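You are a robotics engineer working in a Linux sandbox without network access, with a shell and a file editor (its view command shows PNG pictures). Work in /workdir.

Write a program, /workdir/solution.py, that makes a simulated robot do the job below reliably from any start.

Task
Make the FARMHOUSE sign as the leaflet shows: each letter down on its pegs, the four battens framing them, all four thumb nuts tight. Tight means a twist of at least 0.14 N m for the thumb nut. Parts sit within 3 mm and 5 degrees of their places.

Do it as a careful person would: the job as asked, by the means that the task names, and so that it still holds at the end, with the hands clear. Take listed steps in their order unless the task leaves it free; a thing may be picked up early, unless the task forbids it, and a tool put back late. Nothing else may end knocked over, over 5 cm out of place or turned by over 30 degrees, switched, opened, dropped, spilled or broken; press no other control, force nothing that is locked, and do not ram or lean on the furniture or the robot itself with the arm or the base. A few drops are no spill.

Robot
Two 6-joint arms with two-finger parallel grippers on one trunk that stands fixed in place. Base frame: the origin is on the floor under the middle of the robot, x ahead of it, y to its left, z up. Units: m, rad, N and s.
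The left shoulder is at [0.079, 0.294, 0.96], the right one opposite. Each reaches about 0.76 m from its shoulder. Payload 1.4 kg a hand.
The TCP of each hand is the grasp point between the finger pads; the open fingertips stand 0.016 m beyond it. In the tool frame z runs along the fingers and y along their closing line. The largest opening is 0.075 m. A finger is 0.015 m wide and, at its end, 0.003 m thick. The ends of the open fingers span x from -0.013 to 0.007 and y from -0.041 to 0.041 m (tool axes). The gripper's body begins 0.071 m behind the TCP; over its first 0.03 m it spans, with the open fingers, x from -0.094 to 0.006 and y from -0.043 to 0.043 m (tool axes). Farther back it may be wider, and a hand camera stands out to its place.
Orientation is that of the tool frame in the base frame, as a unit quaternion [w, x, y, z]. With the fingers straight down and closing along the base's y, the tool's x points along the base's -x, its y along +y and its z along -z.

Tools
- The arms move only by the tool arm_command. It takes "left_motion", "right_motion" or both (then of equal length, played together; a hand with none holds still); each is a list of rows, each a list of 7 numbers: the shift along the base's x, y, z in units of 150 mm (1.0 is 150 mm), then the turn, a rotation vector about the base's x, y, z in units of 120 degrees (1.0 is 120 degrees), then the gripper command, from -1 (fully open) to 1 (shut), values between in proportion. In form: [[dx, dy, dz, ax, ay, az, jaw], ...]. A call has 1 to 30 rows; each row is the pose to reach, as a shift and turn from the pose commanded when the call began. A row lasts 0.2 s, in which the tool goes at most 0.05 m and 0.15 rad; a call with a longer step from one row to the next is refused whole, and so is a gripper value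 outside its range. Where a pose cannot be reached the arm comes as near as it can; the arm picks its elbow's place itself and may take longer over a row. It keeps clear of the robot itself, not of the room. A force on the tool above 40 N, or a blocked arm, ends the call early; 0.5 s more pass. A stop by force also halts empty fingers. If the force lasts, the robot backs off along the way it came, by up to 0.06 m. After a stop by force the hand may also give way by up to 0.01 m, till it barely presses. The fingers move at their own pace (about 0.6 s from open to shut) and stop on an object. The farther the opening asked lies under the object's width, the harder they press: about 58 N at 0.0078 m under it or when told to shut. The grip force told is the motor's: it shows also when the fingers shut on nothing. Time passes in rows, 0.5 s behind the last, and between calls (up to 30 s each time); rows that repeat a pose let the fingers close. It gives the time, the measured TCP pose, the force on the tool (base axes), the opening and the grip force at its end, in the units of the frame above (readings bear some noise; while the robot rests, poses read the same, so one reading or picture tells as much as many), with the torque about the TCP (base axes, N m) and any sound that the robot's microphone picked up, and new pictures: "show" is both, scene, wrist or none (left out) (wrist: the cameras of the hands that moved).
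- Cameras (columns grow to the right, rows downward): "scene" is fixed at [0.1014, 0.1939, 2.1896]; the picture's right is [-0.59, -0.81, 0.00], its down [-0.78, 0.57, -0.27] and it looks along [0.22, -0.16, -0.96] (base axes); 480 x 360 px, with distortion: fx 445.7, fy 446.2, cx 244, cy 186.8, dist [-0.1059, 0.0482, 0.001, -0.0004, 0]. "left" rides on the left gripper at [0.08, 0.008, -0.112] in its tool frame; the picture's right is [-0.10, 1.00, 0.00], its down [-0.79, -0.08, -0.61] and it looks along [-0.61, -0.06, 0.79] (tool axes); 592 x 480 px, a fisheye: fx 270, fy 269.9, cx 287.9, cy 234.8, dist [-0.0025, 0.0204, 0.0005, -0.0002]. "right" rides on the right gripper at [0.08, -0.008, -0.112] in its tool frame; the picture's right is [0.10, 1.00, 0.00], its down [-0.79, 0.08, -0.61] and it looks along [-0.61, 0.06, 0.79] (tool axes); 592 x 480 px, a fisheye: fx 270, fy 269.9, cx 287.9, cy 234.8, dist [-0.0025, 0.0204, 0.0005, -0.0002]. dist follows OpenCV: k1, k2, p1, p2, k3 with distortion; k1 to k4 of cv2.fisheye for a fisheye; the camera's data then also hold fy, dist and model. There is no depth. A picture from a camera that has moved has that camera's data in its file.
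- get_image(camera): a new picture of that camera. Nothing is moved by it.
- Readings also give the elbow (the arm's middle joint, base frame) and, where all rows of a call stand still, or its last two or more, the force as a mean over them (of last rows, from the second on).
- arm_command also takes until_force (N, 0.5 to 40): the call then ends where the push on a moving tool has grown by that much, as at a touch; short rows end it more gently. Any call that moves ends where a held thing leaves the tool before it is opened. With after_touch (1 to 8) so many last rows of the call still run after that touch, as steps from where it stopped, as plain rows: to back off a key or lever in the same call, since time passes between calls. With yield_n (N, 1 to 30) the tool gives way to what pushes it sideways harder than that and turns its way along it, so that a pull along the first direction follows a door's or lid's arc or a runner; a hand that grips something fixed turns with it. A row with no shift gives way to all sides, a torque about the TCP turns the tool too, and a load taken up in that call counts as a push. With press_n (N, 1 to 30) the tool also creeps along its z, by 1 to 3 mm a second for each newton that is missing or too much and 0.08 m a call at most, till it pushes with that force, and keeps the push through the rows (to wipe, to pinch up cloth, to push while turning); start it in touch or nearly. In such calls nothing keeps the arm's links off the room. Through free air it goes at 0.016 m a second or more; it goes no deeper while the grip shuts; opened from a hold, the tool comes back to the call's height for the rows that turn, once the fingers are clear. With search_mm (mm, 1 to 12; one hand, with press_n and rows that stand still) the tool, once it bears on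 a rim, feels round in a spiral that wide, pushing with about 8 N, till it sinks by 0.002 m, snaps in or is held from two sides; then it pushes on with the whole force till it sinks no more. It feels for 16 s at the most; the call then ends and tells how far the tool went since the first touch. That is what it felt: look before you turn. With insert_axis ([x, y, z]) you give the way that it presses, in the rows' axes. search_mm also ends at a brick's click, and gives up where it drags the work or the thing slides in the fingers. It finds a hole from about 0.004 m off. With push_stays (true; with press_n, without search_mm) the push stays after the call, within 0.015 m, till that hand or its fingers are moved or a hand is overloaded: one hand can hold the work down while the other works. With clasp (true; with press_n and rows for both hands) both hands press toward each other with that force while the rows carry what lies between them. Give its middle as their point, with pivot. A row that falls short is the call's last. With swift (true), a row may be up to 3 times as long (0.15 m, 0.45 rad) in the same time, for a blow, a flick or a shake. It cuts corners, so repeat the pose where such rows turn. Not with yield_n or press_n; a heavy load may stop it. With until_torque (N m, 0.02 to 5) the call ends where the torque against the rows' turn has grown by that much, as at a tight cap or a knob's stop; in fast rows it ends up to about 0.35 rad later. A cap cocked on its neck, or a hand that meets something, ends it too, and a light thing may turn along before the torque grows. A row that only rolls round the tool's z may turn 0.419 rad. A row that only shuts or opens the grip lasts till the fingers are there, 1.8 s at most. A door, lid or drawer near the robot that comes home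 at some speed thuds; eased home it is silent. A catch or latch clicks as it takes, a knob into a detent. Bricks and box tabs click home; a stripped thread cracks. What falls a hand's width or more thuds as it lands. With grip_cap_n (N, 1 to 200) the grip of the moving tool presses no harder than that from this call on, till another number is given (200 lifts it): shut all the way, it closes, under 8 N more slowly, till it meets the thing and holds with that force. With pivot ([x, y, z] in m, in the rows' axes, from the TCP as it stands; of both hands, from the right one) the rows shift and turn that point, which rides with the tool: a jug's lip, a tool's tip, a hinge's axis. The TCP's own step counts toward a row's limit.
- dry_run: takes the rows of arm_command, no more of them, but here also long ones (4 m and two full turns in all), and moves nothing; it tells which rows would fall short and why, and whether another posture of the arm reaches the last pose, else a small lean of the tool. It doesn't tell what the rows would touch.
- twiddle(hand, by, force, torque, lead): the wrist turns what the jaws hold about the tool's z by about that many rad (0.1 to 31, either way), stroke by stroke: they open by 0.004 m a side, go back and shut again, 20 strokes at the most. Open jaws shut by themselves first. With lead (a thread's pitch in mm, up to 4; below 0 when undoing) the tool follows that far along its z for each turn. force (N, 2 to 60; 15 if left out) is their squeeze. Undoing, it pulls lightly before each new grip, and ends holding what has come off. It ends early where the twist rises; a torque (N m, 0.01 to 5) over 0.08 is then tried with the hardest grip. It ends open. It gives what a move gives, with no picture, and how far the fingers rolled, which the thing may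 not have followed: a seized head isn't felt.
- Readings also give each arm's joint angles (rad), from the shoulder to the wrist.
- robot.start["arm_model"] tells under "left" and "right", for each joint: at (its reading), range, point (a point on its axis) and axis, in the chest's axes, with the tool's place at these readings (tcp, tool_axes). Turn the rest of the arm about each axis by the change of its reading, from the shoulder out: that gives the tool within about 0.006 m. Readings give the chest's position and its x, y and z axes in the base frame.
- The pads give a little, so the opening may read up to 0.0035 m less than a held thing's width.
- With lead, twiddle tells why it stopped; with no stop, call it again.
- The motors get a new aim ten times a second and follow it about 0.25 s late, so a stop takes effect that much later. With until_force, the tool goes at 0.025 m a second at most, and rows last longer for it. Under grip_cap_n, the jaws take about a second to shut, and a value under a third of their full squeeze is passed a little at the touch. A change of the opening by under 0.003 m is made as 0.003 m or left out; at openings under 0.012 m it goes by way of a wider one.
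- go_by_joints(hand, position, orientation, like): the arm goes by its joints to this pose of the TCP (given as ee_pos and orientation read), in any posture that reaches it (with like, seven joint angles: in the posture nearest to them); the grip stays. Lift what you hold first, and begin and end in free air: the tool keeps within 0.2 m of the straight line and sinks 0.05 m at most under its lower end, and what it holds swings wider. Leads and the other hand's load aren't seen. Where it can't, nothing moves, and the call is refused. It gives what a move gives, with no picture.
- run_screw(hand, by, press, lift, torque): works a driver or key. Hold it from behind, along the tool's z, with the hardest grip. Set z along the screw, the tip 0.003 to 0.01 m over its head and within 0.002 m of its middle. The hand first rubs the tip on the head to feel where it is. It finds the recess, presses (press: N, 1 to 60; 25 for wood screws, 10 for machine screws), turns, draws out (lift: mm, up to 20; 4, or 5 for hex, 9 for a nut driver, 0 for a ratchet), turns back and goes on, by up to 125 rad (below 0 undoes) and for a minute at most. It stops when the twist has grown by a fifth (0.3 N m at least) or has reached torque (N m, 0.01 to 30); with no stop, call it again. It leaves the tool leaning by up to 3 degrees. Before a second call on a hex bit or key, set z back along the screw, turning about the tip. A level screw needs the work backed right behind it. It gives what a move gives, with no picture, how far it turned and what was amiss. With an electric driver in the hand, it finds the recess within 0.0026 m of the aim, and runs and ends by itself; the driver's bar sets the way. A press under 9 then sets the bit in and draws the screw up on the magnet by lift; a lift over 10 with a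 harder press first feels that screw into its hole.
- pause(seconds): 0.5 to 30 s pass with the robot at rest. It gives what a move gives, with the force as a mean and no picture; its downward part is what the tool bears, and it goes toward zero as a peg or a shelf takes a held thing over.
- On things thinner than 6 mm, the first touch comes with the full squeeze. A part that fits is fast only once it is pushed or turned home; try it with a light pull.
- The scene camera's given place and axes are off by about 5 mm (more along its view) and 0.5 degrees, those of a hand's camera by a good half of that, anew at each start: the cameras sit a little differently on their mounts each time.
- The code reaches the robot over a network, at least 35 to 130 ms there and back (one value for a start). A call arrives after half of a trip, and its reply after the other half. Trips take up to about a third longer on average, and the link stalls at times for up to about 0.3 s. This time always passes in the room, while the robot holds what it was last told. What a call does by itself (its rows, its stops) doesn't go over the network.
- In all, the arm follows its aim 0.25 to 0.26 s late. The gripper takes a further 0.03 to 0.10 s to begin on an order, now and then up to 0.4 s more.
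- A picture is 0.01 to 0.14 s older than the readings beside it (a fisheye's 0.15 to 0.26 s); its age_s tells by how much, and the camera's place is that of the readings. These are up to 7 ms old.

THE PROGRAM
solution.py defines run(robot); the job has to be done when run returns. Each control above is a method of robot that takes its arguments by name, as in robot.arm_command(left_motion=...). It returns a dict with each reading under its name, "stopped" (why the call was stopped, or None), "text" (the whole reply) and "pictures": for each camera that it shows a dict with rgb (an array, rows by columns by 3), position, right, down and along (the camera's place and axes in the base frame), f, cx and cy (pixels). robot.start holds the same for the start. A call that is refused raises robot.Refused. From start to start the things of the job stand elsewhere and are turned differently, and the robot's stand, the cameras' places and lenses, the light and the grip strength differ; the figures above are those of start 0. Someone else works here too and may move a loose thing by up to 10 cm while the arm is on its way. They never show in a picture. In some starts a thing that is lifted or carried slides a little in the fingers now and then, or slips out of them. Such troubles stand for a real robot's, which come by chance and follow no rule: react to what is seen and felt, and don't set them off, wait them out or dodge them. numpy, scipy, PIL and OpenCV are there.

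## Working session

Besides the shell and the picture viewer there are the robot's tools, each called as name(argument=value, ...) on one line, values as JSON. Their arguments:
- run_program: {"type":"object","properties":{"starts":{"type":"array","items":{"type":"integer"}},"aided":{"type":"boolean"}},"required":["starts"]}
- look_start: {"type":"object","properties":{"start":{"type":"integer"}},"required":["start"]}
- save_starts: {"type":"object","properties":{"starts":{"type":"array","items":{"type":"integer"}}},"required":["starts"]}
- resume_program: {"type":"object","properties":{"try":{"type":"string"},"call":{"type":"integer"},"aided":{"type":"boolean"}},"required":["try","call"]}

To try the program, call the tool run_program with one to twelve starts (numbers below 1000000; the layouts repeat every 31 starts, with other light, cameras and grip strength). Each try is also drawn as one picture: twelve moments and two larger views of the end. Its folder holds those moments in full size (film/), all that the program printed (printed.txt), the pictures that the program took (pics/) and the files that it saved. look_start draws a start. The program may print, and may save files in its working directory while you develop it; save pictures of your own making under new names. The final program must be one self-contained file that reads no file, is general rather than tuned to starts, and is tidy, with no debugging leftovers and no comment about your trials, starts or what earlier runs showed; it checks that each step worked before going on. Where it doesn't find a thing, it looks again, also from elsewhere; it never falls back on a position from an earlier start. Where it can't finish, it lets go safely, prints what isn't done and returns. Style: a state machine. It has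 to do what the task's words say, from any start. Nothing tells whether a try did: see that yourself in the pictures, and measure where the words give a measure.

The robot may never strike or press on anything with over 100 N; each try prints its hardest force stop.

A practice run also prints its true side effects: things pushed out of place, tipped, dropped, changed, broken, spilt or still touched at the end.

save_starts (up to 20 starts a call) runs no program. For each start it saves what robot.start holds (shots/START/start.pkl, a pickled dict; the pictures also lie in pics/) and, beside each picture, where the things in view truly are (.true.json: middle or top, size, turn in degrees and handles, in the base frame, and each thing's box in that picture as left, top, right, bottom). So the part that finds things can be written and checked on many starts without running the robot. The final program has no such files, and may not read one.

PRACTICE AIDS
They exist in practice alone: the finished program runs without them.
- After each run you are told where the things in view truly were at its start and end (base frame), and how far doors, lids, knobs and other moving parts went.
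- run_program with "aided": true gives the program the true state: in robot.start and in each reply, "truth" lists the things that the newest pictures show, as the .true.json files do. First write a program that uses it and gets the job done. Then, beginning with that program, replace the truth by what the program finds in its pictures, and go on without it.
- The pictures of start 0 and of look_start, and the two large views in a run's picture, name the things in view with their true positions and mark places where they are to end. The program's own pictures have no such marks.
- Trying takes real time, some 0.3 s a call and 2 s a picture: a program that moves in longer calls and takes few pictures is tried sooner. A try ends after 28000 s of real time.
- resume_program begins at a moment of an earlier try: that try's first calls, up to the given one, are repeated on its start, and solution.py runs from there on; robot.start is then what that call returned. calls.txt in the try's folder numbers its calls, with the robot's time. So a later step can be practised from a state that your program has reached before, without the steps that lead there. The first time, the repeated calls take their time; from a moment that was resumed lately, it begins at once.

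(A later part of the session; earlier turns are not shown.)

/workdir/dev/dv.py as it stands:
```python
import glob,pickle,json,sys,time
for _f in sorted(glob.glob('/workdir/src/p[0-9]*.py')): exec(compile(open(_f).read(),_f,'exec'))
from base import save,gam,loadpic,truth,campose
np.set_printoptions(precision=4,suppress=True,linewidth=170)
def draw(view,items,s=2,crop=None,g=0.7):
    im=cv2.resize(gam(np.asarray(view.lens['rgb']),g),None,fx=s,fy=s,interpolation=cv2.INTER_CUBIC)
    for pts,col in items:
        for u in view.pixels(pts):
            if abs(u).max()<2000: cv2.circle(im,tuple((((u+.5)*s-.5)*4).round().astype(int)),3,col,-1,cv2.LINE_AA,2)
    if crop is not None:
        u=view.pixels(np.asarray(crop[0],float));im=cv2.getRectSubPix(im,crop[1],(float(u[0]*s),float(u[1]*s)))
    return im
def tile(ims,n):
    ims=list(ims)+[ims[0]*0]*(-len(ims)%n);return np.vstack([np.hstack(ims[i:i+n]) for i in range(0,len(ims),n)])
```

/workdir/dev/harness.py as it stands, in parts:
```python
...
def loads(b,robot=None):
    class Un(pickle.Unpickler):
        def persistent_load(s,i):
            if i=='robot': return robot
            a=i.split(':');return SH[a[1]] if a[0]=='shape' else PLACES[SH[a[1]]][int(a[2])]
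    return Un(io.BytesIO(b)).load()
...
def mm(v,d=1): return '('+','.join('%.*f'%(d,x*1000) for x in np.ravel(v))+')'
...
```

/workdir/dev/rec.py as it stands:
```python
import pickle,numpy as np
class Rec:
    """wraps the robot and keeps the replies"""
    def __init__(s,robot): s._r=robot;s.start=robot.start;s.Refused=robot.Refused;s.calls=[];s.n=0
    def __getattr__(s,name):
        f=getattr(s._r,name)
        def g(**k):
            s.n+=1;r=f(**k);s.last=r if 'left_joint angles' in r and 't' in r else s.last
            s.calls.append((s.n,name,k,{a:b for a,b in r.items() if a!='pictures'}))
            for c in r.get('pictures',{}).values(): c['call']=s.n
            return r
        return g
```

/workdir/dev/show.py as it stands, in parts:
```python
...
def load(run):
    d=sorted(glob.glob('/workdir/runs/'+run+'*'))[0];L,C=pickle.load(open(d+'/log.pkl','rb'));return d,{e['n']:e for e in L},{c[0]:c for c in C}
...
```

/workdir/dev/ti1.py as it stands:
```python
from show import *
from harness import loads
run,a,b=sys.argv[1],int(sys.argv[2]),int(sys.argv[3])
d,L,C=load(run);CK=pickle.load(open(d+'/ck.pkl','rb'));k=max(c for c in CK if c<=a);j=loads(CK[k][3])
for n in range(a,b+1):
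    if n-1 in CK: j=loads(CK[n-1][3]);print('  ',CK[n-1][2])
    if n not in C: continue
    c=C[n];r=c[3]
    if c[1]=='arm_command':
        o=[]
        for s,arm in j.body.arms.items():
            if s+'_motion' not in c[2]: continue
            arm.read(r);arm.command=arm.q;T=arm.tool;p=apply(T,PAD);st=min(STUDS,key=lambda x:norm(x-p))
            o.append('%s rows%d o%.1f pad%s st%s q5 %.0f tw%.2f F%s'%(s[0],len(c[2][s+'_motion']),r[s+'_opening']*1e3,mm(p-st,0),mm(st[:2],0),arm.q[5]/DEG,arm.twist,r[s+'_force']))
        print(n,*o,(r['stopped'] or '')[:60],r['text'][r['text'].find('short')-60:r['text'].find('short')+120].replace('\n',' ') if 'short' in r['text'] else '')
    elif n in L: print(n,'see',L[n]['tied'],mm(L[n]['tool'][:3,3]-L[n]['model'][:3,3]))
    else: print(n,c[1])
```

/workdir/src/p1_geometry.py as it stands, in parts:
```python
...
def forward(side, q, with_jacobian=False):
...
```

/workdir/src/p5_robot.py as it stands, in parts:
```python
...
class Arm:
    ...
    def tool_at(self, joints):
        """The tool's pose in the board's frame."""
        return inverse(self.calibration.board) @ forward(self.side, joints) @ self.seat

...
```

```bash
cd /workdir/dev; python3 ti1.py 030_start85 1150 1177 | cut -c1-260;  python3 ti1.py 030_start82 965 1012 | cut -c1-260; python3 ti1.py 030_start64 826 832 | cut -c1-330; python3 ti1.py 030_start65 706 712 | cut -c1-330;python3 ti1.py 030_start65 908 913 | cut -c1-330
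```

```text
1150 r rows2 o20.3 pad(-1,3,29) st(290,-57) q5 -21 tw0.29 F[-8.0, -2.8, 3.1]  
1151 r rows2 o20.3 pad(-1,4,29) st(290,-57) q5 -23 tw0.29 F[-5.5, -2.9, 3.5]  
1152 r rows2 o20.3 pad(-1,4,29) st(290,-57) q5 -25 tw0.40 F[-7.2, -3.3, 2.9]  
1153 r rows2 o20.3 pad(0,4,30) st(290,-57) q5 -25 tw0.02 F[-0.1, 0.2, -0.3]  
1154 r rows3 o37.2 pad(0,4,30) st(290,-57) q5 -25 tw0.00 F[1.2, 0.5, 0.5]  
1155 r rows6 o37.2 pad(0,3,63) st(290,-57) q5 -25 tw-0.04 F[-0.5, -0.6, -3.7]  
   tighten
1156 r rows19 o37.2 pad(-1,1,60) st(290,57) q5 -106 tw0.09 F[0.5, -1.1, 2.2]  
1157 r rows3 o37.2 pad(-1,0,59) st(290,57) q5 -106 tw0.06 F[-0.4, -1.5, 3.1]  
1158 see True (0.2,0.5,-0.8)
1159 r rows7 o37.2 pad(0,-0,26) st(290,57) q5 -106 tw0.03 F[-0.1, 0.4, 2.2]  
1160 r rows3 o37.2 pad(0,1,27) st(290,57) q5 -106 tw-0.09 F[13.5, 2.8, -0.6]  
1161 r rows25 o20.8 pad(2,-2,27) st(290,57) q5 -105 tw0.16 F[-12.3, -2.4, 0.2]  
1162 r rows25 o21.0 pad(2,-2,26) st(290,57) q5 -105 tw0.16 F[-13.7, -1.8, 0.6]  
1163 r rows25 o21.0 pad(2,-2,27) st(290,57) q5 -105 tw0.14 F[-14.4, -1.8, 1.1]  
1164 r rows3 o37.0 pad(2,-1,26) st(290,57) q5 -106 tw0.09 F[-2.7, -0.6, 0.7]  
1165 r rows15 o37.0 pad(-0,-1,27) st(290,57) q5 -21 tw-0.13 F[10.4, 2.0, -2.3]  
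1166 r rows3 o20.8 pad(1,0,28) st(290,57) q5 -21 tw-0.11 F[11.3, 1.3, 0.6]  
1167 r rows2 o20.8 pad(1,-0,28) st(290,57) q5 -21 tw0.06 F[6.7, 1.4, 0.5]  
1168 r rows2 o20.8 pad(1,-0,28) st(290,57) q5 -23 tw0.16 F[6.0, 0.2, 0.2]  
1169 r rows2 o20.8 pad(0,-0,28) st(290,57) q5 -27 tw0.11 F[2.1, -0.2, -0.4]  
1170 r rows3 o20.8 pad(-0,0,28) st(290,57) q5 -36 tw0.13 F[-4.4, -0.4, 0.1]  
1171 r rows3 o20.8 pad(2,-7,29) st(290,57) q5 -51 tw0.15 F[-13.1, -2.2, -5.5]  
1172 r rows2 o20.8 pad(1,-7,29) st(290,57) q5 -51 tw-0.03 F[-2.6, 0.5, -3.5]  
1173 r rows3 o36.7 pad(2,-7,29) st(290,57) q5 -51 tw-0.06 F[-1.1, 0.5, 0.3]  
1174 r rows9 o36.7 pad(1,-1,28) st(290,57) q5 -106 tw0.04 F[-14.7, -2.6, 1.0]  
1175 r rows25 o0.0 pad(-0,6,27) st(290,57) q5 -105 tw0.05 F[-12.9, -1.0, 0.4]  
   let_go
1176 r rows2 o0.0 pad(-0,9,26) st(290,57) q5 -106 tw-0.09 F[10.6, 1.4, -0.8]  
1177 r rows3 o10.0 pad(-1,13,26) st(290,57) q5 -106 tw0.02 F[-1.0, 0.6, -0.2]  
965 l rows2 o20.4 pad(-2,-1,28) st(-290,57) q5 -21 tw0.36 F[2.2, -2.6, 0.0]  
966 l rows2 o20.4 pad(-2,-0,28) st(-290,57) q5 -23 tw0.49 F[7.2, -4.0, -0.9]  
967 l rows2 o20.4 pad(-0,-1,27) st(-290,57) q5 -23 tw0.02 F[-3.3, 1.4, -0.2]  
968 l rows3 o37.2 pad(-1,-1,27) st(-290,57) q5 -23 tw0.02 F[-4.5, 0.8, -0.6]  
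969 l rows6 o37.2 pad(-2,-2,61) st(-290,57) q5 -23 tw0.01 F[-0.2, 0.1, -4.9]  
   tighten
970 l rows15 o37.2 pad(-193,-57,184) st(-290,-57) q5 -21 tw-0.06 F[6.0, 1.5, 1.2]  
971 r rows22 o37.2 pad(1,-2,63) st(290,-57) q5 -105 tw0.07 F[0.6, -1.3, 2.6]  
972 r rows3 o37.2 pad(1,-1,60) st(290,-57) q5 -106 tw0.04 F[-0.2, -1.9, 4.6]  
973 r rows3 o37.2 pad(1,-1,60) st(290,-57) q5 -106 tw0.02 F[0.5, -1.1, 3.1]  
974 see True (1.4,-0.9,-2.2)
975 r rows7 o36.9 pad(0,-3,27) st(290,-57) q5 -107 tw0.03 F[0.1, -1.0, 3.3]  
976 r rows3 o37.2 pad(-3,3,28) st(290,-57) q5 -105 tw-0.07 F[5.8, -0.6, -1.1]  
977 r rows25 o20.7 pad(-2,-1,27) st(290,-57) q5 -104 tw0.10 F[3.8, -2.9, -0.2]  
978 r rows25 o20.7 pad(-3,-2,27) st(290,-57) q5 -105 tw0.11 F[4.8, -3.1, -2.1]  
979 r rows25 o21.0 pad(-4,-1,27) st(290,-57) q5 -103 tw0.28 F[5.1, -2.9, 0.2]  
980 r rows3 o36.9 pad(-6,-4,28) st(290,-57) q5 -106 tw0.12 F[6.2, -1.0, -2.4]  
981 r rows15 o36.9 pad(-2,8,29) st(290,-57) q5 -20 tw-0.05 F[-5.3, 0.3, 1.3]  
982 r rows3 o19.5 pad(2,6,29) st(290,-57) q5 -20 tw-0.13 F[-4.5, -0.1, 2.3]  
983 r rows2 o19.5 pad(2,6,29) st(290,-57) q5 -21 tw0.00 F[-5.2, -1.3, 1.5]  
984 r rows2 o19.2 pad(3,7,29) st(290,-57) q5 -23 tw0.01 F[-6.1, 0.3, 3.0]  
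985 r rows2 o18.6 pad(3,7,29) st(290,-57) q5 -27 tw0.15 F[-6.4, -0.7, 3.2]  
986 r rows3 o17.1 pad(7,8,29) st(290,-57) q5 -34 tw-0.21 F[-5.0, -4.0, 2.5]  
987 r rows3 o0.0 pad(5,16,32) st(290,-57) q5 -37 tw-0.09 F[-1.2, -0.2, 0.0] stopped in row 1 (right hand): the held thing left the tool; 
   let_go
988 r rows2 o0.0 pad(6,15,31) st(290,-57) q5 -37 tw-0.09 F[4.6, -0.9, -0.1]  
989 r rows3 o9.9 pad(6,15,31) st(290,-57) q5 -37 tw-0.07 F[5.6, -2.0, -1.1]  
990 go_by_joints
991 pause
992 r rows5 o9.9 pad(6,10,69) st(290,-57) q5 -36 tw-0.08 F[-0.4, 0.5, -3.3]  
   tighten
993 r rows18 o9.9 pad(-1,-5,63) st(290,-57) q5 -106 tw0.05 F[0.7, 0.2, 2.7]  
994 r rows3 o36.9 pad(-0,-5,62) st(290,-57) q5 -106 tw0.05 F[0.0, 0.7, 3.2]  
995 see True (1.9,3.3,-1.4)
996 r rows7 o36.9 pad(-3,-8,29) st(290,-57) q5 -107 tw0.09 F[1.1, -0.9, 2.8]  
997 r rows3 o36.9 pad(-2,-1,31) st(290,-57) q5 -106 tw-0.06 F[-5.0, 0.9, 1.2]  
998 r rows25 o0.0 pad(-17,5,35) st(290,-57) q5 -107 tw0.00 F[-0.4, -0.1, -0.1] stopped in row 25 (right hand): the held thing left the tool 
   let_go
999 r rows2 o0.0 pad(-17,7,35) st(290,-57) q5 -107 tw-0.01 F[4.7, -1.1, -1.2]  
1000 r rows3 o9.9 pad(-17,7,35) st(290,-57) q5 -107 tw-0.03 F[5.0, -0.8, -0.8]  
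1001 go_by_joints
1002 pause
1003 r rows5 o9.9 pad(-18,4,74) st(290,-57) q5 -107 tw-0.01 F[-0.3, -1.3, -3.9]  
   tighten
1004 r rows7 o9.9 pad(2,-5,62) st(290,-57) q5 -106 tw-0.08 F[0.6, 0.7, 3.0]  
1005 r rows3 o36.9 pad(3,-5,61) st(290,-57) q5 -106 tw-0.08 F[-1.5, 0.7, 1.6]  
1006 see True (-1.0,3.3,-1.2)
1007 r rows7 o36.9 pad(-0,-8,29) st(290,-57) q5 -107 tw0.04 F[0.5, -0.4, 3.0]  
1008 r rows3 o36.9 pad(-1,-3,31) st(290,-57) q5 -106 tw-0.06 F[-6.2, 0.2, 1.1]  
1009 r rows25 o0.0 pad(-17,6,34) st(290,-57) q5 -107 tw0.02 F[-0.3, 0.1, -0.2] stopped in row 25 (right hand): the held thing left the tool 
   let_go
1010 r rows2 o0.0 pad(-18,7,33) st(290,-57) q5 -107 tw0.04 F[5.3, 0.7, -0.7]  
1011 r rows3 o9.9 pad(-18,7,34) st(290,-57) q5 -107 tw-0.01 F[4.7, -1.2, -0.5]  
1012 go_by_joints
826 r rows3 o36.5 pad(-1,0,28) st(290,57) q5 -103 tw-0.06 F[9.0, -0.6, -2.0]  
827 r rows25 o20.5 pad(1,-2,27) st(290,57) q5 -102 tw0.12 F[6.0, -0.3, -2.5]  
828 r rows25 o20.5 pad(2,-2,30) st(290,57) q5 -102 tw0.11 F[6.2, -0.3, 0.5]  
829 r rows25 o21.1 pad(2,-2,30) st(290,57) q5 -101 tw0.15 F[6.2, -0.6, -0.3]  
830 r rows3 o36.8 pad(2,-2,29) st(290,57) q5 -102 tw-0.04 F[-0.2, 0.4, 0.0]  w 1 (row 1: the arm can't take that pose from this posture; short by 0.0 m and 0.052 rad) right joints allow a turn about the tool's z of: [0.175, -4.014] chest position: [0.0, -0.
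   let_go
831 go_by_joints
832 pause
   start_thread
706 l rows22 o20.3 pad(0,-1,29) st(-290,-57) q5 -104 tw0.08 F[-6.2, 1.7, 4.4]  
707 l rows2 o20.3 pad(0,-1,29) st(-290,-57) q5 -105 tw0.12 F[-6.6, 1.2, 4.6]  
708 l rows2 o20.3 pad(-0,-1,30) st(-290,-57) q5 -105 tw-0.03 F[1.2, -0.4, 1.0]  
   run_down
709 l rows25 o20.9 pad(-2,-2,27) st(-290,-57) q5 -104 tw0.10 F[-2.0, -1.3, -5.9]  
710 l rows25 o21.0 pad(-2,-2,28) st(-290,-57) q5 -104 tw0.11 F[0.3, -0.7, -7.5]  
711 l rows25 o37.0 pad(-1,-1,27) st(-290,-57) q5 -105 tw-0.02 F[0.8, -0.7, -0.6]  w 1 (row 1: the arm can't take that pose from this posture; short by 0.0 m and 0.052 rad) right_ee_pos: [0.3238, -0.4066, 0.941] right_orientation: [-0.013, 0.017, 1.0, 0.001] righ
   let_go
712 l rows2 o20.9 pad(-4,1,38) st(-290,-57) q5 -105 tw0.02 F[-4.7, -0.8, 1.5]  
908 l rows10 o36.7 pad(-1,0,28) st(-290,-57) q5 -105 tw0.09 F[0.0, 0.6, -3.2]  
909 l rows25 o20.7 pad(-2,-3,27) st(-290,-57) q5 -104 tw0.10 F[-0.7, -0.7, -6.5]  
910 l rows25 o20.9 pad(-3,-2,29) st(-290,-57) q5 -104 tw0.11 F[-1.6, -0.9, -4.5]  
911 l rows25 o21.0 pad(-3,-2,29) st(-290,-57) q5 -104 tw0.14 F[-1.3, -0.2, -4.9]  
912 l rows3 o37.0 pad(-3,-2,29) st(-290,-57) q5 -105 tw-0.08 F[-0.4, -0.7, -0.9]  w 1 (row 1: the arm can't take that pose from this posture; short by 0.0 m and 0.052 rad) right_ee_pos: [0.3205, -0.4044, 0.9438] right_orientation: [-0.008, 0.013, 1.0, 0.011] rig
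   let_go
913 go_by_joints
```

```bash
cd /workdir/dev; for x in "74 646 651" "75 428 439" "82 592 598" "85 551 556" "85 668 674" "88 718 724" "88 1082 1089"; do set -- $x; echo == $1; awk -v a=$2 -v b=$3 '/^[a-z_]+ [0-9]+ t/{n=$2} n>=a&&n<b' ../runs/030_start$1/trace.txt | grep -B3 "none" | cut -c1-120; done
```

```text
== 74
approach 646 t800 rt2086 long batten  cost2.6 at(14,157,-1) yaw-0 tilt0 left w20 o36 p29 l12 right w20 o36 p-0 l-12
  see 649 l 0.88/387 (0.7,-0.6,1.0) o36.0
    fit long batten none
== 75
  see 436 l 0.75/395 (-2.4,-3.3,1.4) o35.9
    fit long batten 0.93/129 (5.5,0.8,2.0) tilt2.1
  see 437 r 0.77/162 (0.5,-0.1,1.6) o35.9
    fit long batten none
== 82
  see 595 l 0.88/199 (-1.3,-0.1,1.2) o30.3
    fit long batten 0.99/162 (-0.7,1.7,3.5) tilt2.2
  see 596 r 0.80/184 (-0.5,-0.6,0.2) o36.0
    fit long batten none
== 85
approach 551 t746 rt1688 long batten  cost4.3 at(-61,120,-1) yaw2 tilt0 left w20 o36 p10 l18 right w20 o36 p28 l-18
  see 554 l 0.65/100 (-2.0,-0.4,0.1) o36.0
    fit long batten none
== 85
== 88
  see 721 l 0.85/451 (1.0,0.3,0.8) o36.5
    fit long batten 0.91/129 (4.4,2.8,-4.3) tilt3.6
  see 722 r 0.81/234 (0.1,-1.2,-0.7) o35.7
    fit long batten none
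== 88
  see 1086 l 0.65/379 (3.2,3.3,2.7) o36.5
    fit long batten 0.88/128 (-3.0,3.0,1.4) tilt7.2
  see 1087 r 0.84/206 (2.4,-2.6,-0.2) o36.5
    fit long batten none
```

```bash
cd /workdir/dev; python3 show.py "at=(0.0,0,0.04)" "size=(640,520)" s=2 cols=3 030_start74 649 030_start75 437 030_start82 596 030_start85 554 030_start88 722 1087
```

```text
(no output)
```

View /workdir/v/o.png

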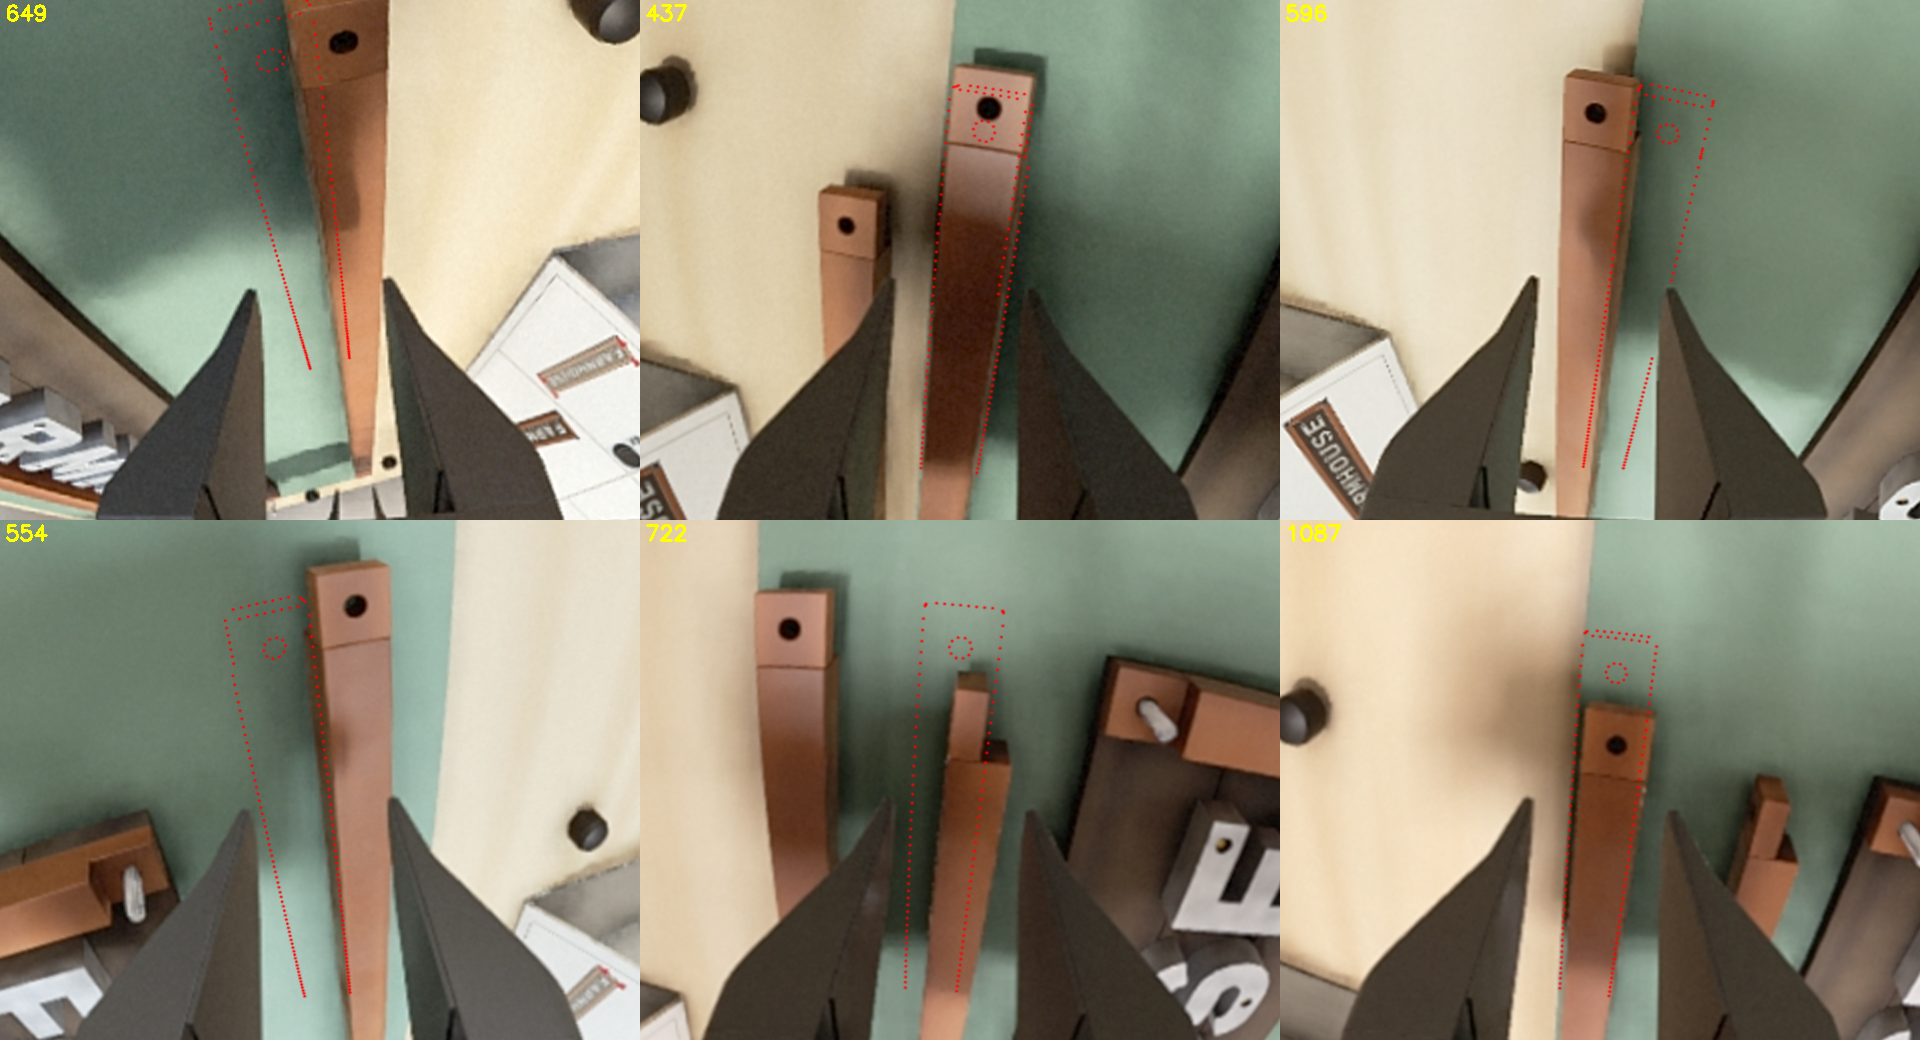

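```bash
cd /workdir; awk -v a=385 -v b=484 '/^[a-z_]+ [0-9]+ t/{n=$2} n>=a&&n<=b' runs/030_start79/trace.txt | grep -v "^  see" | cut -c1-130 | awk '{if($1=="fit"){last=$0}else{if(last)print last;last="";if($1!="align"&&$1!="retry")print}}'; awk -v a=277 -v b=328 '/^[a-z_]+ [0-9]+ t/{n=$2} n>=a&&n<=b' runs/030_start82/trace.txt | grep -v "^  see" | cut -c1-130 | tail -14;  awk -v a=439 -v b=450 '/^[a-z_]+ [0-9]+ t/{n=$2} n>=a&&n<=b' runs/030_start82/trace.txt | cut -c1-130
```

```text
approach 385 t578 rt1066 short batten  cost1.8 at(409,139,-1) yaw141 tilt0 right w20 o36 p40 l-6
    fit short batten 0.99/137 (1.1,-0.0,0.1) (1.2,0.1,0.3) tilt0.7
grip 393 t592 rt1086 
carry 395 t595 rt1095 
    fit short batten 0.93/86 (-0.7,0.8,-5.7) (-0.5,1.0,-2.8) tilt4.8
    fit short batten 0.91/84 (0.7,1.0,30.2) (0.6,1.0,29.6) tilt0.3
insert 402 t603 rt1113 
    move 403 (1.2,-0.5,-1.6) F[-1.1, 0.2, 6.0]
    fit short batten 0.89/83 (-1.3,2.6,32.4) (-1.7,2.6,32.9) tilt0.4
insert 413 t619 rt1169 
    move 414 (1.5,-0.3,-1.4) F[-1.6, 0.4, 6.3]
    fit short batten 0.91/85 (0.7,1.1,31.5) (1.6,1.1,31.6) tilt0.3
insert 428 t638 rt1237 
    move 429 (0.2,-0.4,-1.9) F[-4.2, 1.3, 6.9]
    fit short batten 0.89/83 (-0.5,3.7,32.4) (-0.2,3.7,31.6) tilt0.5
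insert 443 t658 rt1300 
    move 444 (-0.3,-1.3,-1.8) F[-1.2, 0.8, 6.4]
    fit short batten 0.90/83 (-1.2,-0.3,30.0) (-1.0,-0.3,29.1) tilt0.5
insert 450 t671 rt1350 
    move 451 (0.5,-0.7,-1.6) F[-2.5, -0.8, 6.2]
    fit short batten 0.89/83 (1.6,-0.0,31.9) (1.3,-0.0,30.7) tilt1.0
insert 461 t687 rt1414 
    move 462 (-0.8,-1.1,-2.0) F[-2.9, -0.1, 5.7]
    fit short batten 0.89/84 (0.2,3.7,31.1) (0.3,3.7,32.1) tilt0.7
insert 470 t702 rt1468 
    move 471 (-2.0,-0.9,-2.4) F[-2.2, 0.2, 5.6]
    fit short batten 0.90/84 (-1.0,1.9,32.5) (-1.3,1.9,33.1) tilt0.4
insert 479 t716 rt1522 
    move 480 (-1.2,-1.3,-2.7) F[-2.3, 0.2, 6.2]
!! Trouble the short batten does not go onto its pins 483
PRINT retry: the short batten does not go onto its pins
recover 483 t728 rt1566 
put_back 483 t728 rt1566 
    fit E 0.95/117 (0.4,7.7,24.0) (0.5,7.7,24.0) tilt0.2
insert 321 t434 rt852 
    move 322 (1.3,4.3,-10.7) F[-2.8, 1.1, 2.0]
seat 322 t436 rt856 
    move 323 (0.7,7.8,-0.2) F[8.2, 0.1, 3.0]
release 323 t438 rt862 
check 326 t442 rt869 
    fit E 1.00/161 (-1.1,13.9,0.3) (1.8,13.8,0.3) tilt0.3
!! Trouble the E is not down on its place 327
PRINT check: the E is not down on its place
recover 327 t442 rt870 
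let_go 327 t442 rt870 
choose 328 t444 rt872 
vet 328 t444 rt872 
approach 439 t569 rt1138 short batten  cost2.2 at(456,100,-9) yaw178 tilt0 right w20 o36 p29 l12
  see 443 r 0.00/0 (0.0,0.0,-0.0) o36.0
    fit short batten 0.97/139 (-7.0,-4.1,1.3) (-6.7,-6.9,10.9) tilt4.8
  see 445 r 0.00/0 (0.0,0.0,-0.0) o36.0
    fit short batten 0.91/122 (1.0,-0.4,1.1) (1.0,-0.1,0.5) tilt4.5
grip 448 t584 rt1161 
!! Trouble the fingers missed the short batten 449
PRINT grip: the fingers missed the short batten
recover 449 t586 rt1163 
let_go 449 t586 rt1163 
```

```bash
cd /workdir; awk -v a=750 -v b=836 '/^[a-z_]+ [0-9]+ t/{n=$2} n>=a&&n<=b' runs/030_start85/trace.txt | grep -v "^  see" | cut -c1-130 | head -75; cd dev; python3 - <<'E'
from show import *
from harness import loads
d,L,C=load('030_start89')
for n in range(700,744):
    if n in C and C[n][1]=='dry_run':
        r=C[n][3];t=[(k,v) for k,v in r.items() if 'short' in k]
        if t: print(n,str(t)[:200])
j=loads(pickle.load(open(d+'/ck.pkl','rb'))[743][3])
for a in j.cell.arms:
    for q in a.refused: M=forward(a.side,q);print(a.side,(q/DEG).round(),mm(M[:3,3],0),mm(a.tool_at(q)[:3,3],0))
E
```

```text
approach 750 t982 rt2334 thumb nut  cost0.2 at(409,29,-1) yaw-0 tilt0 right w21 o37 p20 l-0
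    fit thumb nut 0.88/44 (0.7,-0.3,0.7) tilt0.1
    fit thumb nut 0.90/47 (-0.5,-0.8,0.4) tilt0.1
grip 756 t992 rt2343 
carry 759 t997 rt2358 
    fit thumb nut 1.00/22 (1.6,1.6,-0.0) tilt0.3
align 761 t1002 rt2366 
    fit thumb nut 0.00/0 (-0.1,-1.5,20.3) tilt0.4
    fit thumb nut 0.00/0 (0.7,1.7,14.5) tilt0.3
engage 764 t1004 rt2373 
    move 765 (-1.3,2.5,2.8) F[-6.0, -0.2, 9.6]
    fit thumb nut 0.00/0 (-0.8,0.9,10.9) tilt0.4
    fit thumb nut 0.00/0 (-0.8,0.9,10.9) tilt0.5
retry 768 t1010 rt2400 
align 769 t1012 rt2406 
    fit thumb nut 0.00/0 (-0.8,1.1,17.1) tilt0.3
    fit thumb nut 0.00/0 (-0.6,1.3,14.8) tilt0.2
    fit thumb nut 0.00/0 (0.1,2.0,14.3) tilt0.2
engage 774 t1015 rt2415 
    move 775 (-0.9,2.2,1.1) F[-5.2, -0.4, 8.1]
    fit thumb nut 0.00/0 (-1.7,1.8,10.1) tilt0.4
    fit thumb nut 0.00/0 (-1.5,1.7,10.0) tilt0.4
retry 778 t1021 rt2442 
align 779 t1023 rt2448 
    fit thumb nut 0.00/0 (-0.7,0.8,18.0) tilt0.2
    fit thumb nut 0.00/0 (0.5,1.7,14.0) tilt0.3
engage 782 t1025 rt2455 
    move 783 (-1.1,2.7,1.5) F[-3.4, 0.1, 7.0]
    fit thumb nut 0.00/0 (-1.5,0.7,9.8) tilt0.4
    fit thumb nut 0.00/0 (-1.4,1.6,10.1) tilt0.4
retry 786 t1031 rt2483 
align 787 t1033 rt2490 
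    fit thumb nut 0.00/0 (-0.9,0.8,16.7) tilt0.2
    fit thumb nut 0.00/0 (0.7,3.2,17.9) tilt0.5
    fit thumb nut 0.00/0 (-0.7,1.8,12.6) tilt0.3
engage 792 t1036 rt2502 
    move 793 (-0.1,2.0,1.5) F[-3.0, 1.6, 7.3]
    fit thumb nut 0.00/0 (-1.7,1.9,9.9) tilt0.6
    fit thumb nut 0.00/0 (-1.7,1.8,9.9) tilt0.6
retry 796 t1042 rt2531 
align 797 t1044 rt2538 
    fit thumb nut 0.00/0 (-1.0,1.0,16.4) tilt0.4
    fit thumb nut 0.00/0 (0.4,1.6,17.2) tilt0.2
    fit thumb nut 0.00/0 (-0.8,3.3,15.2) tilt0.2
engage 802 t1047 rt2548 
    move 803 (-0.6,1.3,1.8) F[-0.7, 0.2, 7.4]
    fit thumb nut 0.00/0 (-1.3,1.5,10.1) tilt0.6
    fit thumb nut 0.00/0 (-1.3,1.5,10.1) tilt0.6
retry 806 t1053 rt2575 
align 807 t1055 rt2583 
    fit thumb nut 0.00/0 (-0.5,-0.8,14.7) tilt0.3
    fit thumb nut 0.00/0 (0.3,5.3,18.4) tilt0.8
    fit thumb nut 0.00/0 (0.1,-1.1,14.4) tilt0.1
    fit thumb nut 0.00/0 (1.6,2.1,14.4) tilt0.8
engage 814 t1060 rt2599 
    move 815 (-0.6,2.7,5.5) F[-4.1, 0.1, 10.6]
    fit thumb nut 0.00/0 (1.7,2.3,14.2) tilt0.7
    fit thumb nut 0.00/0 (1.6,2.6,14.0) tilt0.7
retry 818 t1066 rt2626 
align 819 t1068 rt2632 
    fit thumb nut 0.00/0 (-2.9,0.1,11.3) tilt0.4
    fit thumb nut 0.00/0 (-1.0,3.4,15.2) tilt0.4
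engage 822 t1069 rt2639 
    move 823 (-0.9,0.5,1.5) F[-2.2, -0.3, 7.9]
    fit thumb nut 0.00/0 (-0.8,1.1,9.8) tilt1.2
    fit thumb nut 0.00/0 (-0.5,1.0,10.1) tilt1.3
retry 826 t1076 rt2666 
align 827 t1077 rt2671 
    fit thumb nut 0.00/0 (-0.8,-0.6,17.2) tilt0.3
    fit thumb nut 0.00/0 (-0.4,1.6,14.6) tilt0.1
engage 830 t1079 rt2678 
    move 831 (0.3,1.0,1.3) F[-3.6, 0.3, 7.9]
    fit thumb nut 0.00/0 (-0.1,-0.5,9.9) tilt0.8
    fit thumb nut 0.00/0 (-0.3,-0.2,9.7) tilt0.7
retry 834 t1085 rt2703 
709 [('left hand would fall short', 'row 5 (row 5: the arm would meet the other arm; short by 0.03 m and 0.105 rad; no clear posture reaches the last pose from here; it does with the tool turned by [-0.48
710 [('left hand would fall short', 'row 5 (row 5: the arm would meet the other arm; short by 0.06 m and 0.297 rad; no clear posture reaches the last pose from here; it does with the tool turned by [-0.19
711 [('left hand would fall short', 'row 5 (row 5: the arm would meet the other arm; short by 0.032 m and 0.087 rad; no clear posture reaches the last pose from here; it does with the tool turned by [-0.5
712 [('left hand would fall short', 'row 5 (row 5: the arm would meet the other arm; short by 0.058 m and 0.244 rad; no clear posture reaches the last pose from here; it does with the tool turned by [-0.5
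713 [('left hand would fall short', 'row 5 (row 5: the arm would meet the other arm; short by 0.033 m and 0.052 rad; no clear posture reaches the last pose from here; it does with the tool turned by [-0.4
714 [('left hand would fall short', 'row 5 (row 5: the arm would meet the other arm; short by 0.061 m and 0.332 rad; no clear posture reaches the last pose from here; it does with the tool turned by [-0.5
715 [('left hand would fall short', 'row 5 (row 5: the arm would meet the other arm; short by 0.036 m and 0.035 rad; no clear posture reaches the last pose from here; it does with the tool turned by [-0.4
716 [('left hand would fall short', 'row 5 (row 5: the arm would meet the other arm; short by 0.055 m and 0.209 rad; no clear posture reaches the last pose from here; it does with the tool turned by [-0.0
717 [('left hand would fall short', 'row 5 (row 5: the arm would meet the other arm; short by 0.039 m and 0.017 rad; no clear posture reaches the last pose from here; it does with the tool turned by [-0.5
718 [('left hand would fall short', 'row 5 (row 5: the arm would meet the other arm; short by 0.053 m and 0.175 rad; no clear posture reaches the last pose from here; it does with the tool turned by [-0.1
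719 [('left hand would fall short', 'row 5 (row 5: the arm would meet the other arm; short by 0.042 m and 0.017 rad; no clear posture reaches the last pose from here; it does with the tool turned by [-0.5
720 [('left hand would fall short', 'row 5 (row 5: the arm would meet the other arm; short by 0.05 m and 0.14 rad; no clear posture reaches the last pose from here; it does with the tool turned by [-0.297
721 [('left hand would fall short', 'row 5 (row 5: the arm would meet the other arm; short by 0.044 m and 0.052 rad; no clear posture reaches the last pose from here; it does with the tool turned by [-0.4
722 [('left hand would fall short', 'row 5 (row 5: the arm would meet the other arm; short by 0.047 m and 0.087 rad; no clear posture reaches the last pose from here; it does with the tool turned by [-0.4
723 [('left hand would fall short', 'row 5 (row 5: the arm would meet the other arm; short by 0.052 m and 0.192 rad; no clear posture reaches the last pose from here; it does with the tool turned by [-0.4
724 [('left hand would fall short', 'row 5 (row 5: the arm would meet the other arm; short by 0.035 m and 0.192 rad; no clear posture reaches the last pose from here; it does with the tool turned by [-0.4
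725 [('left hand would fall short', 'row 5 (row 5: the arm would meet the other arm; short by 0.037 m and 0.209 rad; no clear posture reaches the last pose from here; it does with the tool turned by [-0.5
726 [('left hand would fall short', 'row 5 (row 5: the arm would meet the other arm; short by 0.035 m and 0.175 rad; no clear posture reaches the last pose from here; it does with the tool turned by [0.07
727 [('left hand would fall short', 'row 5 (row 5: the arm would meet the other arm; short by 0.053 m and 0.157 rad; no clear posture reaches the last pose from here; it does with the tool turned by [-0.5
728 [('left hand would fall short', 'row 5 (row 5: the arm would meet the other arm; short by 0.036 m and 0.14 rad; no clear posture reaches the last pose from here; it does with the tool turned by [-0.05
729 [('left hand would fall short', 'row 5 (row 5: the arm would meet the other arm; short by 0.053 m and 0.105 rad; no clear posture reaches the last pose from here; it does with the tool turned by [-0.5
730 [('left hand would fall short', 'row 5 (row 5: the arm would meet the other arm; short by 0.038 m and 0.122 rad; no clear posture reaches the last pose from here; it does with the tool turned by [-0.1
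731 [('left hand would fall short', 'row 5 (row 5: the arm would meet the other arm; short by 0.053 m and 0.087 rad; no clear posture reaches the last pose from here; it does with the tool turned by [-0.4
732 [('left hand would fall short', 'row 5 (row 5: the arm would meet the other arm; short by 0.039 m and 0.105 rad; no clear posture reaches the last pose from here; it does with the tool turned by [-0.2
733 [('left hand would fall short', 'row 5 (row 5: the arm would meet the other arm; short by 0.051 m and 0.052 rad; no clear posture reaches the last pose from here; it does with the tool turned by [-0.4
734 [('left hand would fall short', 'row 5 (row 5: the arm would meet the other arm; short by 0.042 m and 0.087 rad; no clear posture reaches the last pose from here; it does with the tool turned by [-0.3
735 [('left hand would fall short', 'row 5 (row 5: the arm would meet the other arm; short by 0.048 m and 0.052 rad; no clear posture reaches the last pose from here; it does with the tool turned by [-0.4
736 [('left hand would fall short', 'row 5 (row 5: the arm would meet the other arm; short by 0.045 m and 0.07 rad; no clear posture reaches the last pose from here; it does with the tool turned by [-0.45
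737 [('left hand would fall short', 'row 5 (row 5: the arm would meet the other arm; short by 0.062 m and 0.367 rad; no clear posture reaches the last pose from here)')]
738 [('left hand would fall short', 'row 4, 5 (row 4: the arm would meet the other arm; short by 0.004 m and 0.017 rad; no clear posture reaches the last pose from here; it does with the tool turned by [-
739 [('left hand would fall short', 'row 5 (row 5: the arm would meet the other arm; short by 0.04 m and 0.227 rad; no clear posture reaches the last pose from here; it does with the tool turned by [-0.40
left [-31.  32.  27. -58.  10.  98.] (342,113,758) (-200,-114,9)
left [-36.  33.  27. -61.  -9. -77.] (343,114,758) (-203,-113,9)
left [-31.  32.  27. -60.  10.  83.] (342,113,758) (-201,-114,9)
left [-36.  33.  26. -64.  -9. -62.] (343,114,758) (-203,-113,9)
left [-31.  33.  27. -63.   9.  68.] (342,113,758) (-201,-115,9)
left [-36.  32.  27. -59. -10. -92.] (343,113,758) (-202,-113,9)
left [-31.  33.  26. -65.   8.  53.] (342,113,758) (-201,-115,9)
left [-35.  33.  26. -66.  -7. -47.] (343,114,758) (-203,-114,9)
left [-32.  33.  26. -67.   6.  39.] (342,113,758) (-201,-115,9)
left [-35.  33.  26. -67.  -5. -33.] (343,114,758) (-203,-114,9)
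left [-32.  33.  26. -68.   4.  24.] (342,114,758) (-202,-115,9)
left [-34.  33.  26. -68.  -3. -18.] (342,114,758) (-202,-114,9)
left [-33.  33.  26. -69.   2.  10.] (342,114,758) (-202,-115,9)
left [-34.  33.  26. -69.  -1.  -4.] (342,114,758) (-202,-115,9)
left [-36.  34.  24. -53.  19. 104.] (342,112,758) (-199,-115,9)
left [-31.  31.  28. -63. -19. -81.] (344,115,758) (-204,-113,9)
left [-31.  33.  25. -56. -20. -97.] (344,114,758) (-203,-112,9)
left [-31.  30.  31. -69. -18. -65.] (343,115,758) (-204,-113,9)
left [-36.  32.  27. -60.  20.  88.] (341,112,758) (-200,-115,9)
left [-31.  29.  34. -75. -15. -50.] (343,115,758) (-204,-114,9)
left [-36.  30.  30. -66.  19.  72.] (341,112,758) (-200,-116,9)
left [-32.  28.  36. -80. -11. -34.] (342,115,758) (-204,-115,9)
left [-36.  29.  33. -73.  17.  57.] (341,113,758) (-201,-116,9)
left [-32.  27.  37. -83.  -7. -19.] (342,115,758) (-203,-115,9)
left [-35.  28.  35. -78.  13.  41.] (341,113,758) (-201,-116,9)
left [-33.  27.  38. -84.  -1.  -4.] (341,115,758) (-203,-116,9)
left [-35.  27.  37. -82.   9.  26.] (341,114,758) (-202,-116,9)
left [-34.  27.  38. -84.   4.  11.] (341,114,758) (-202,-116,9)
left [ -36.   32.   27.  -56.   -9. -107.] (343,113,758) (-202,-113,9)
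left [-31.  32.  27. -55.   9. 114.] (342,112,758) (-200,-114,9)
left [ -31.   35.   22.  -50.  -18. -113.] (344,114,758) (-203,-112,9)
```

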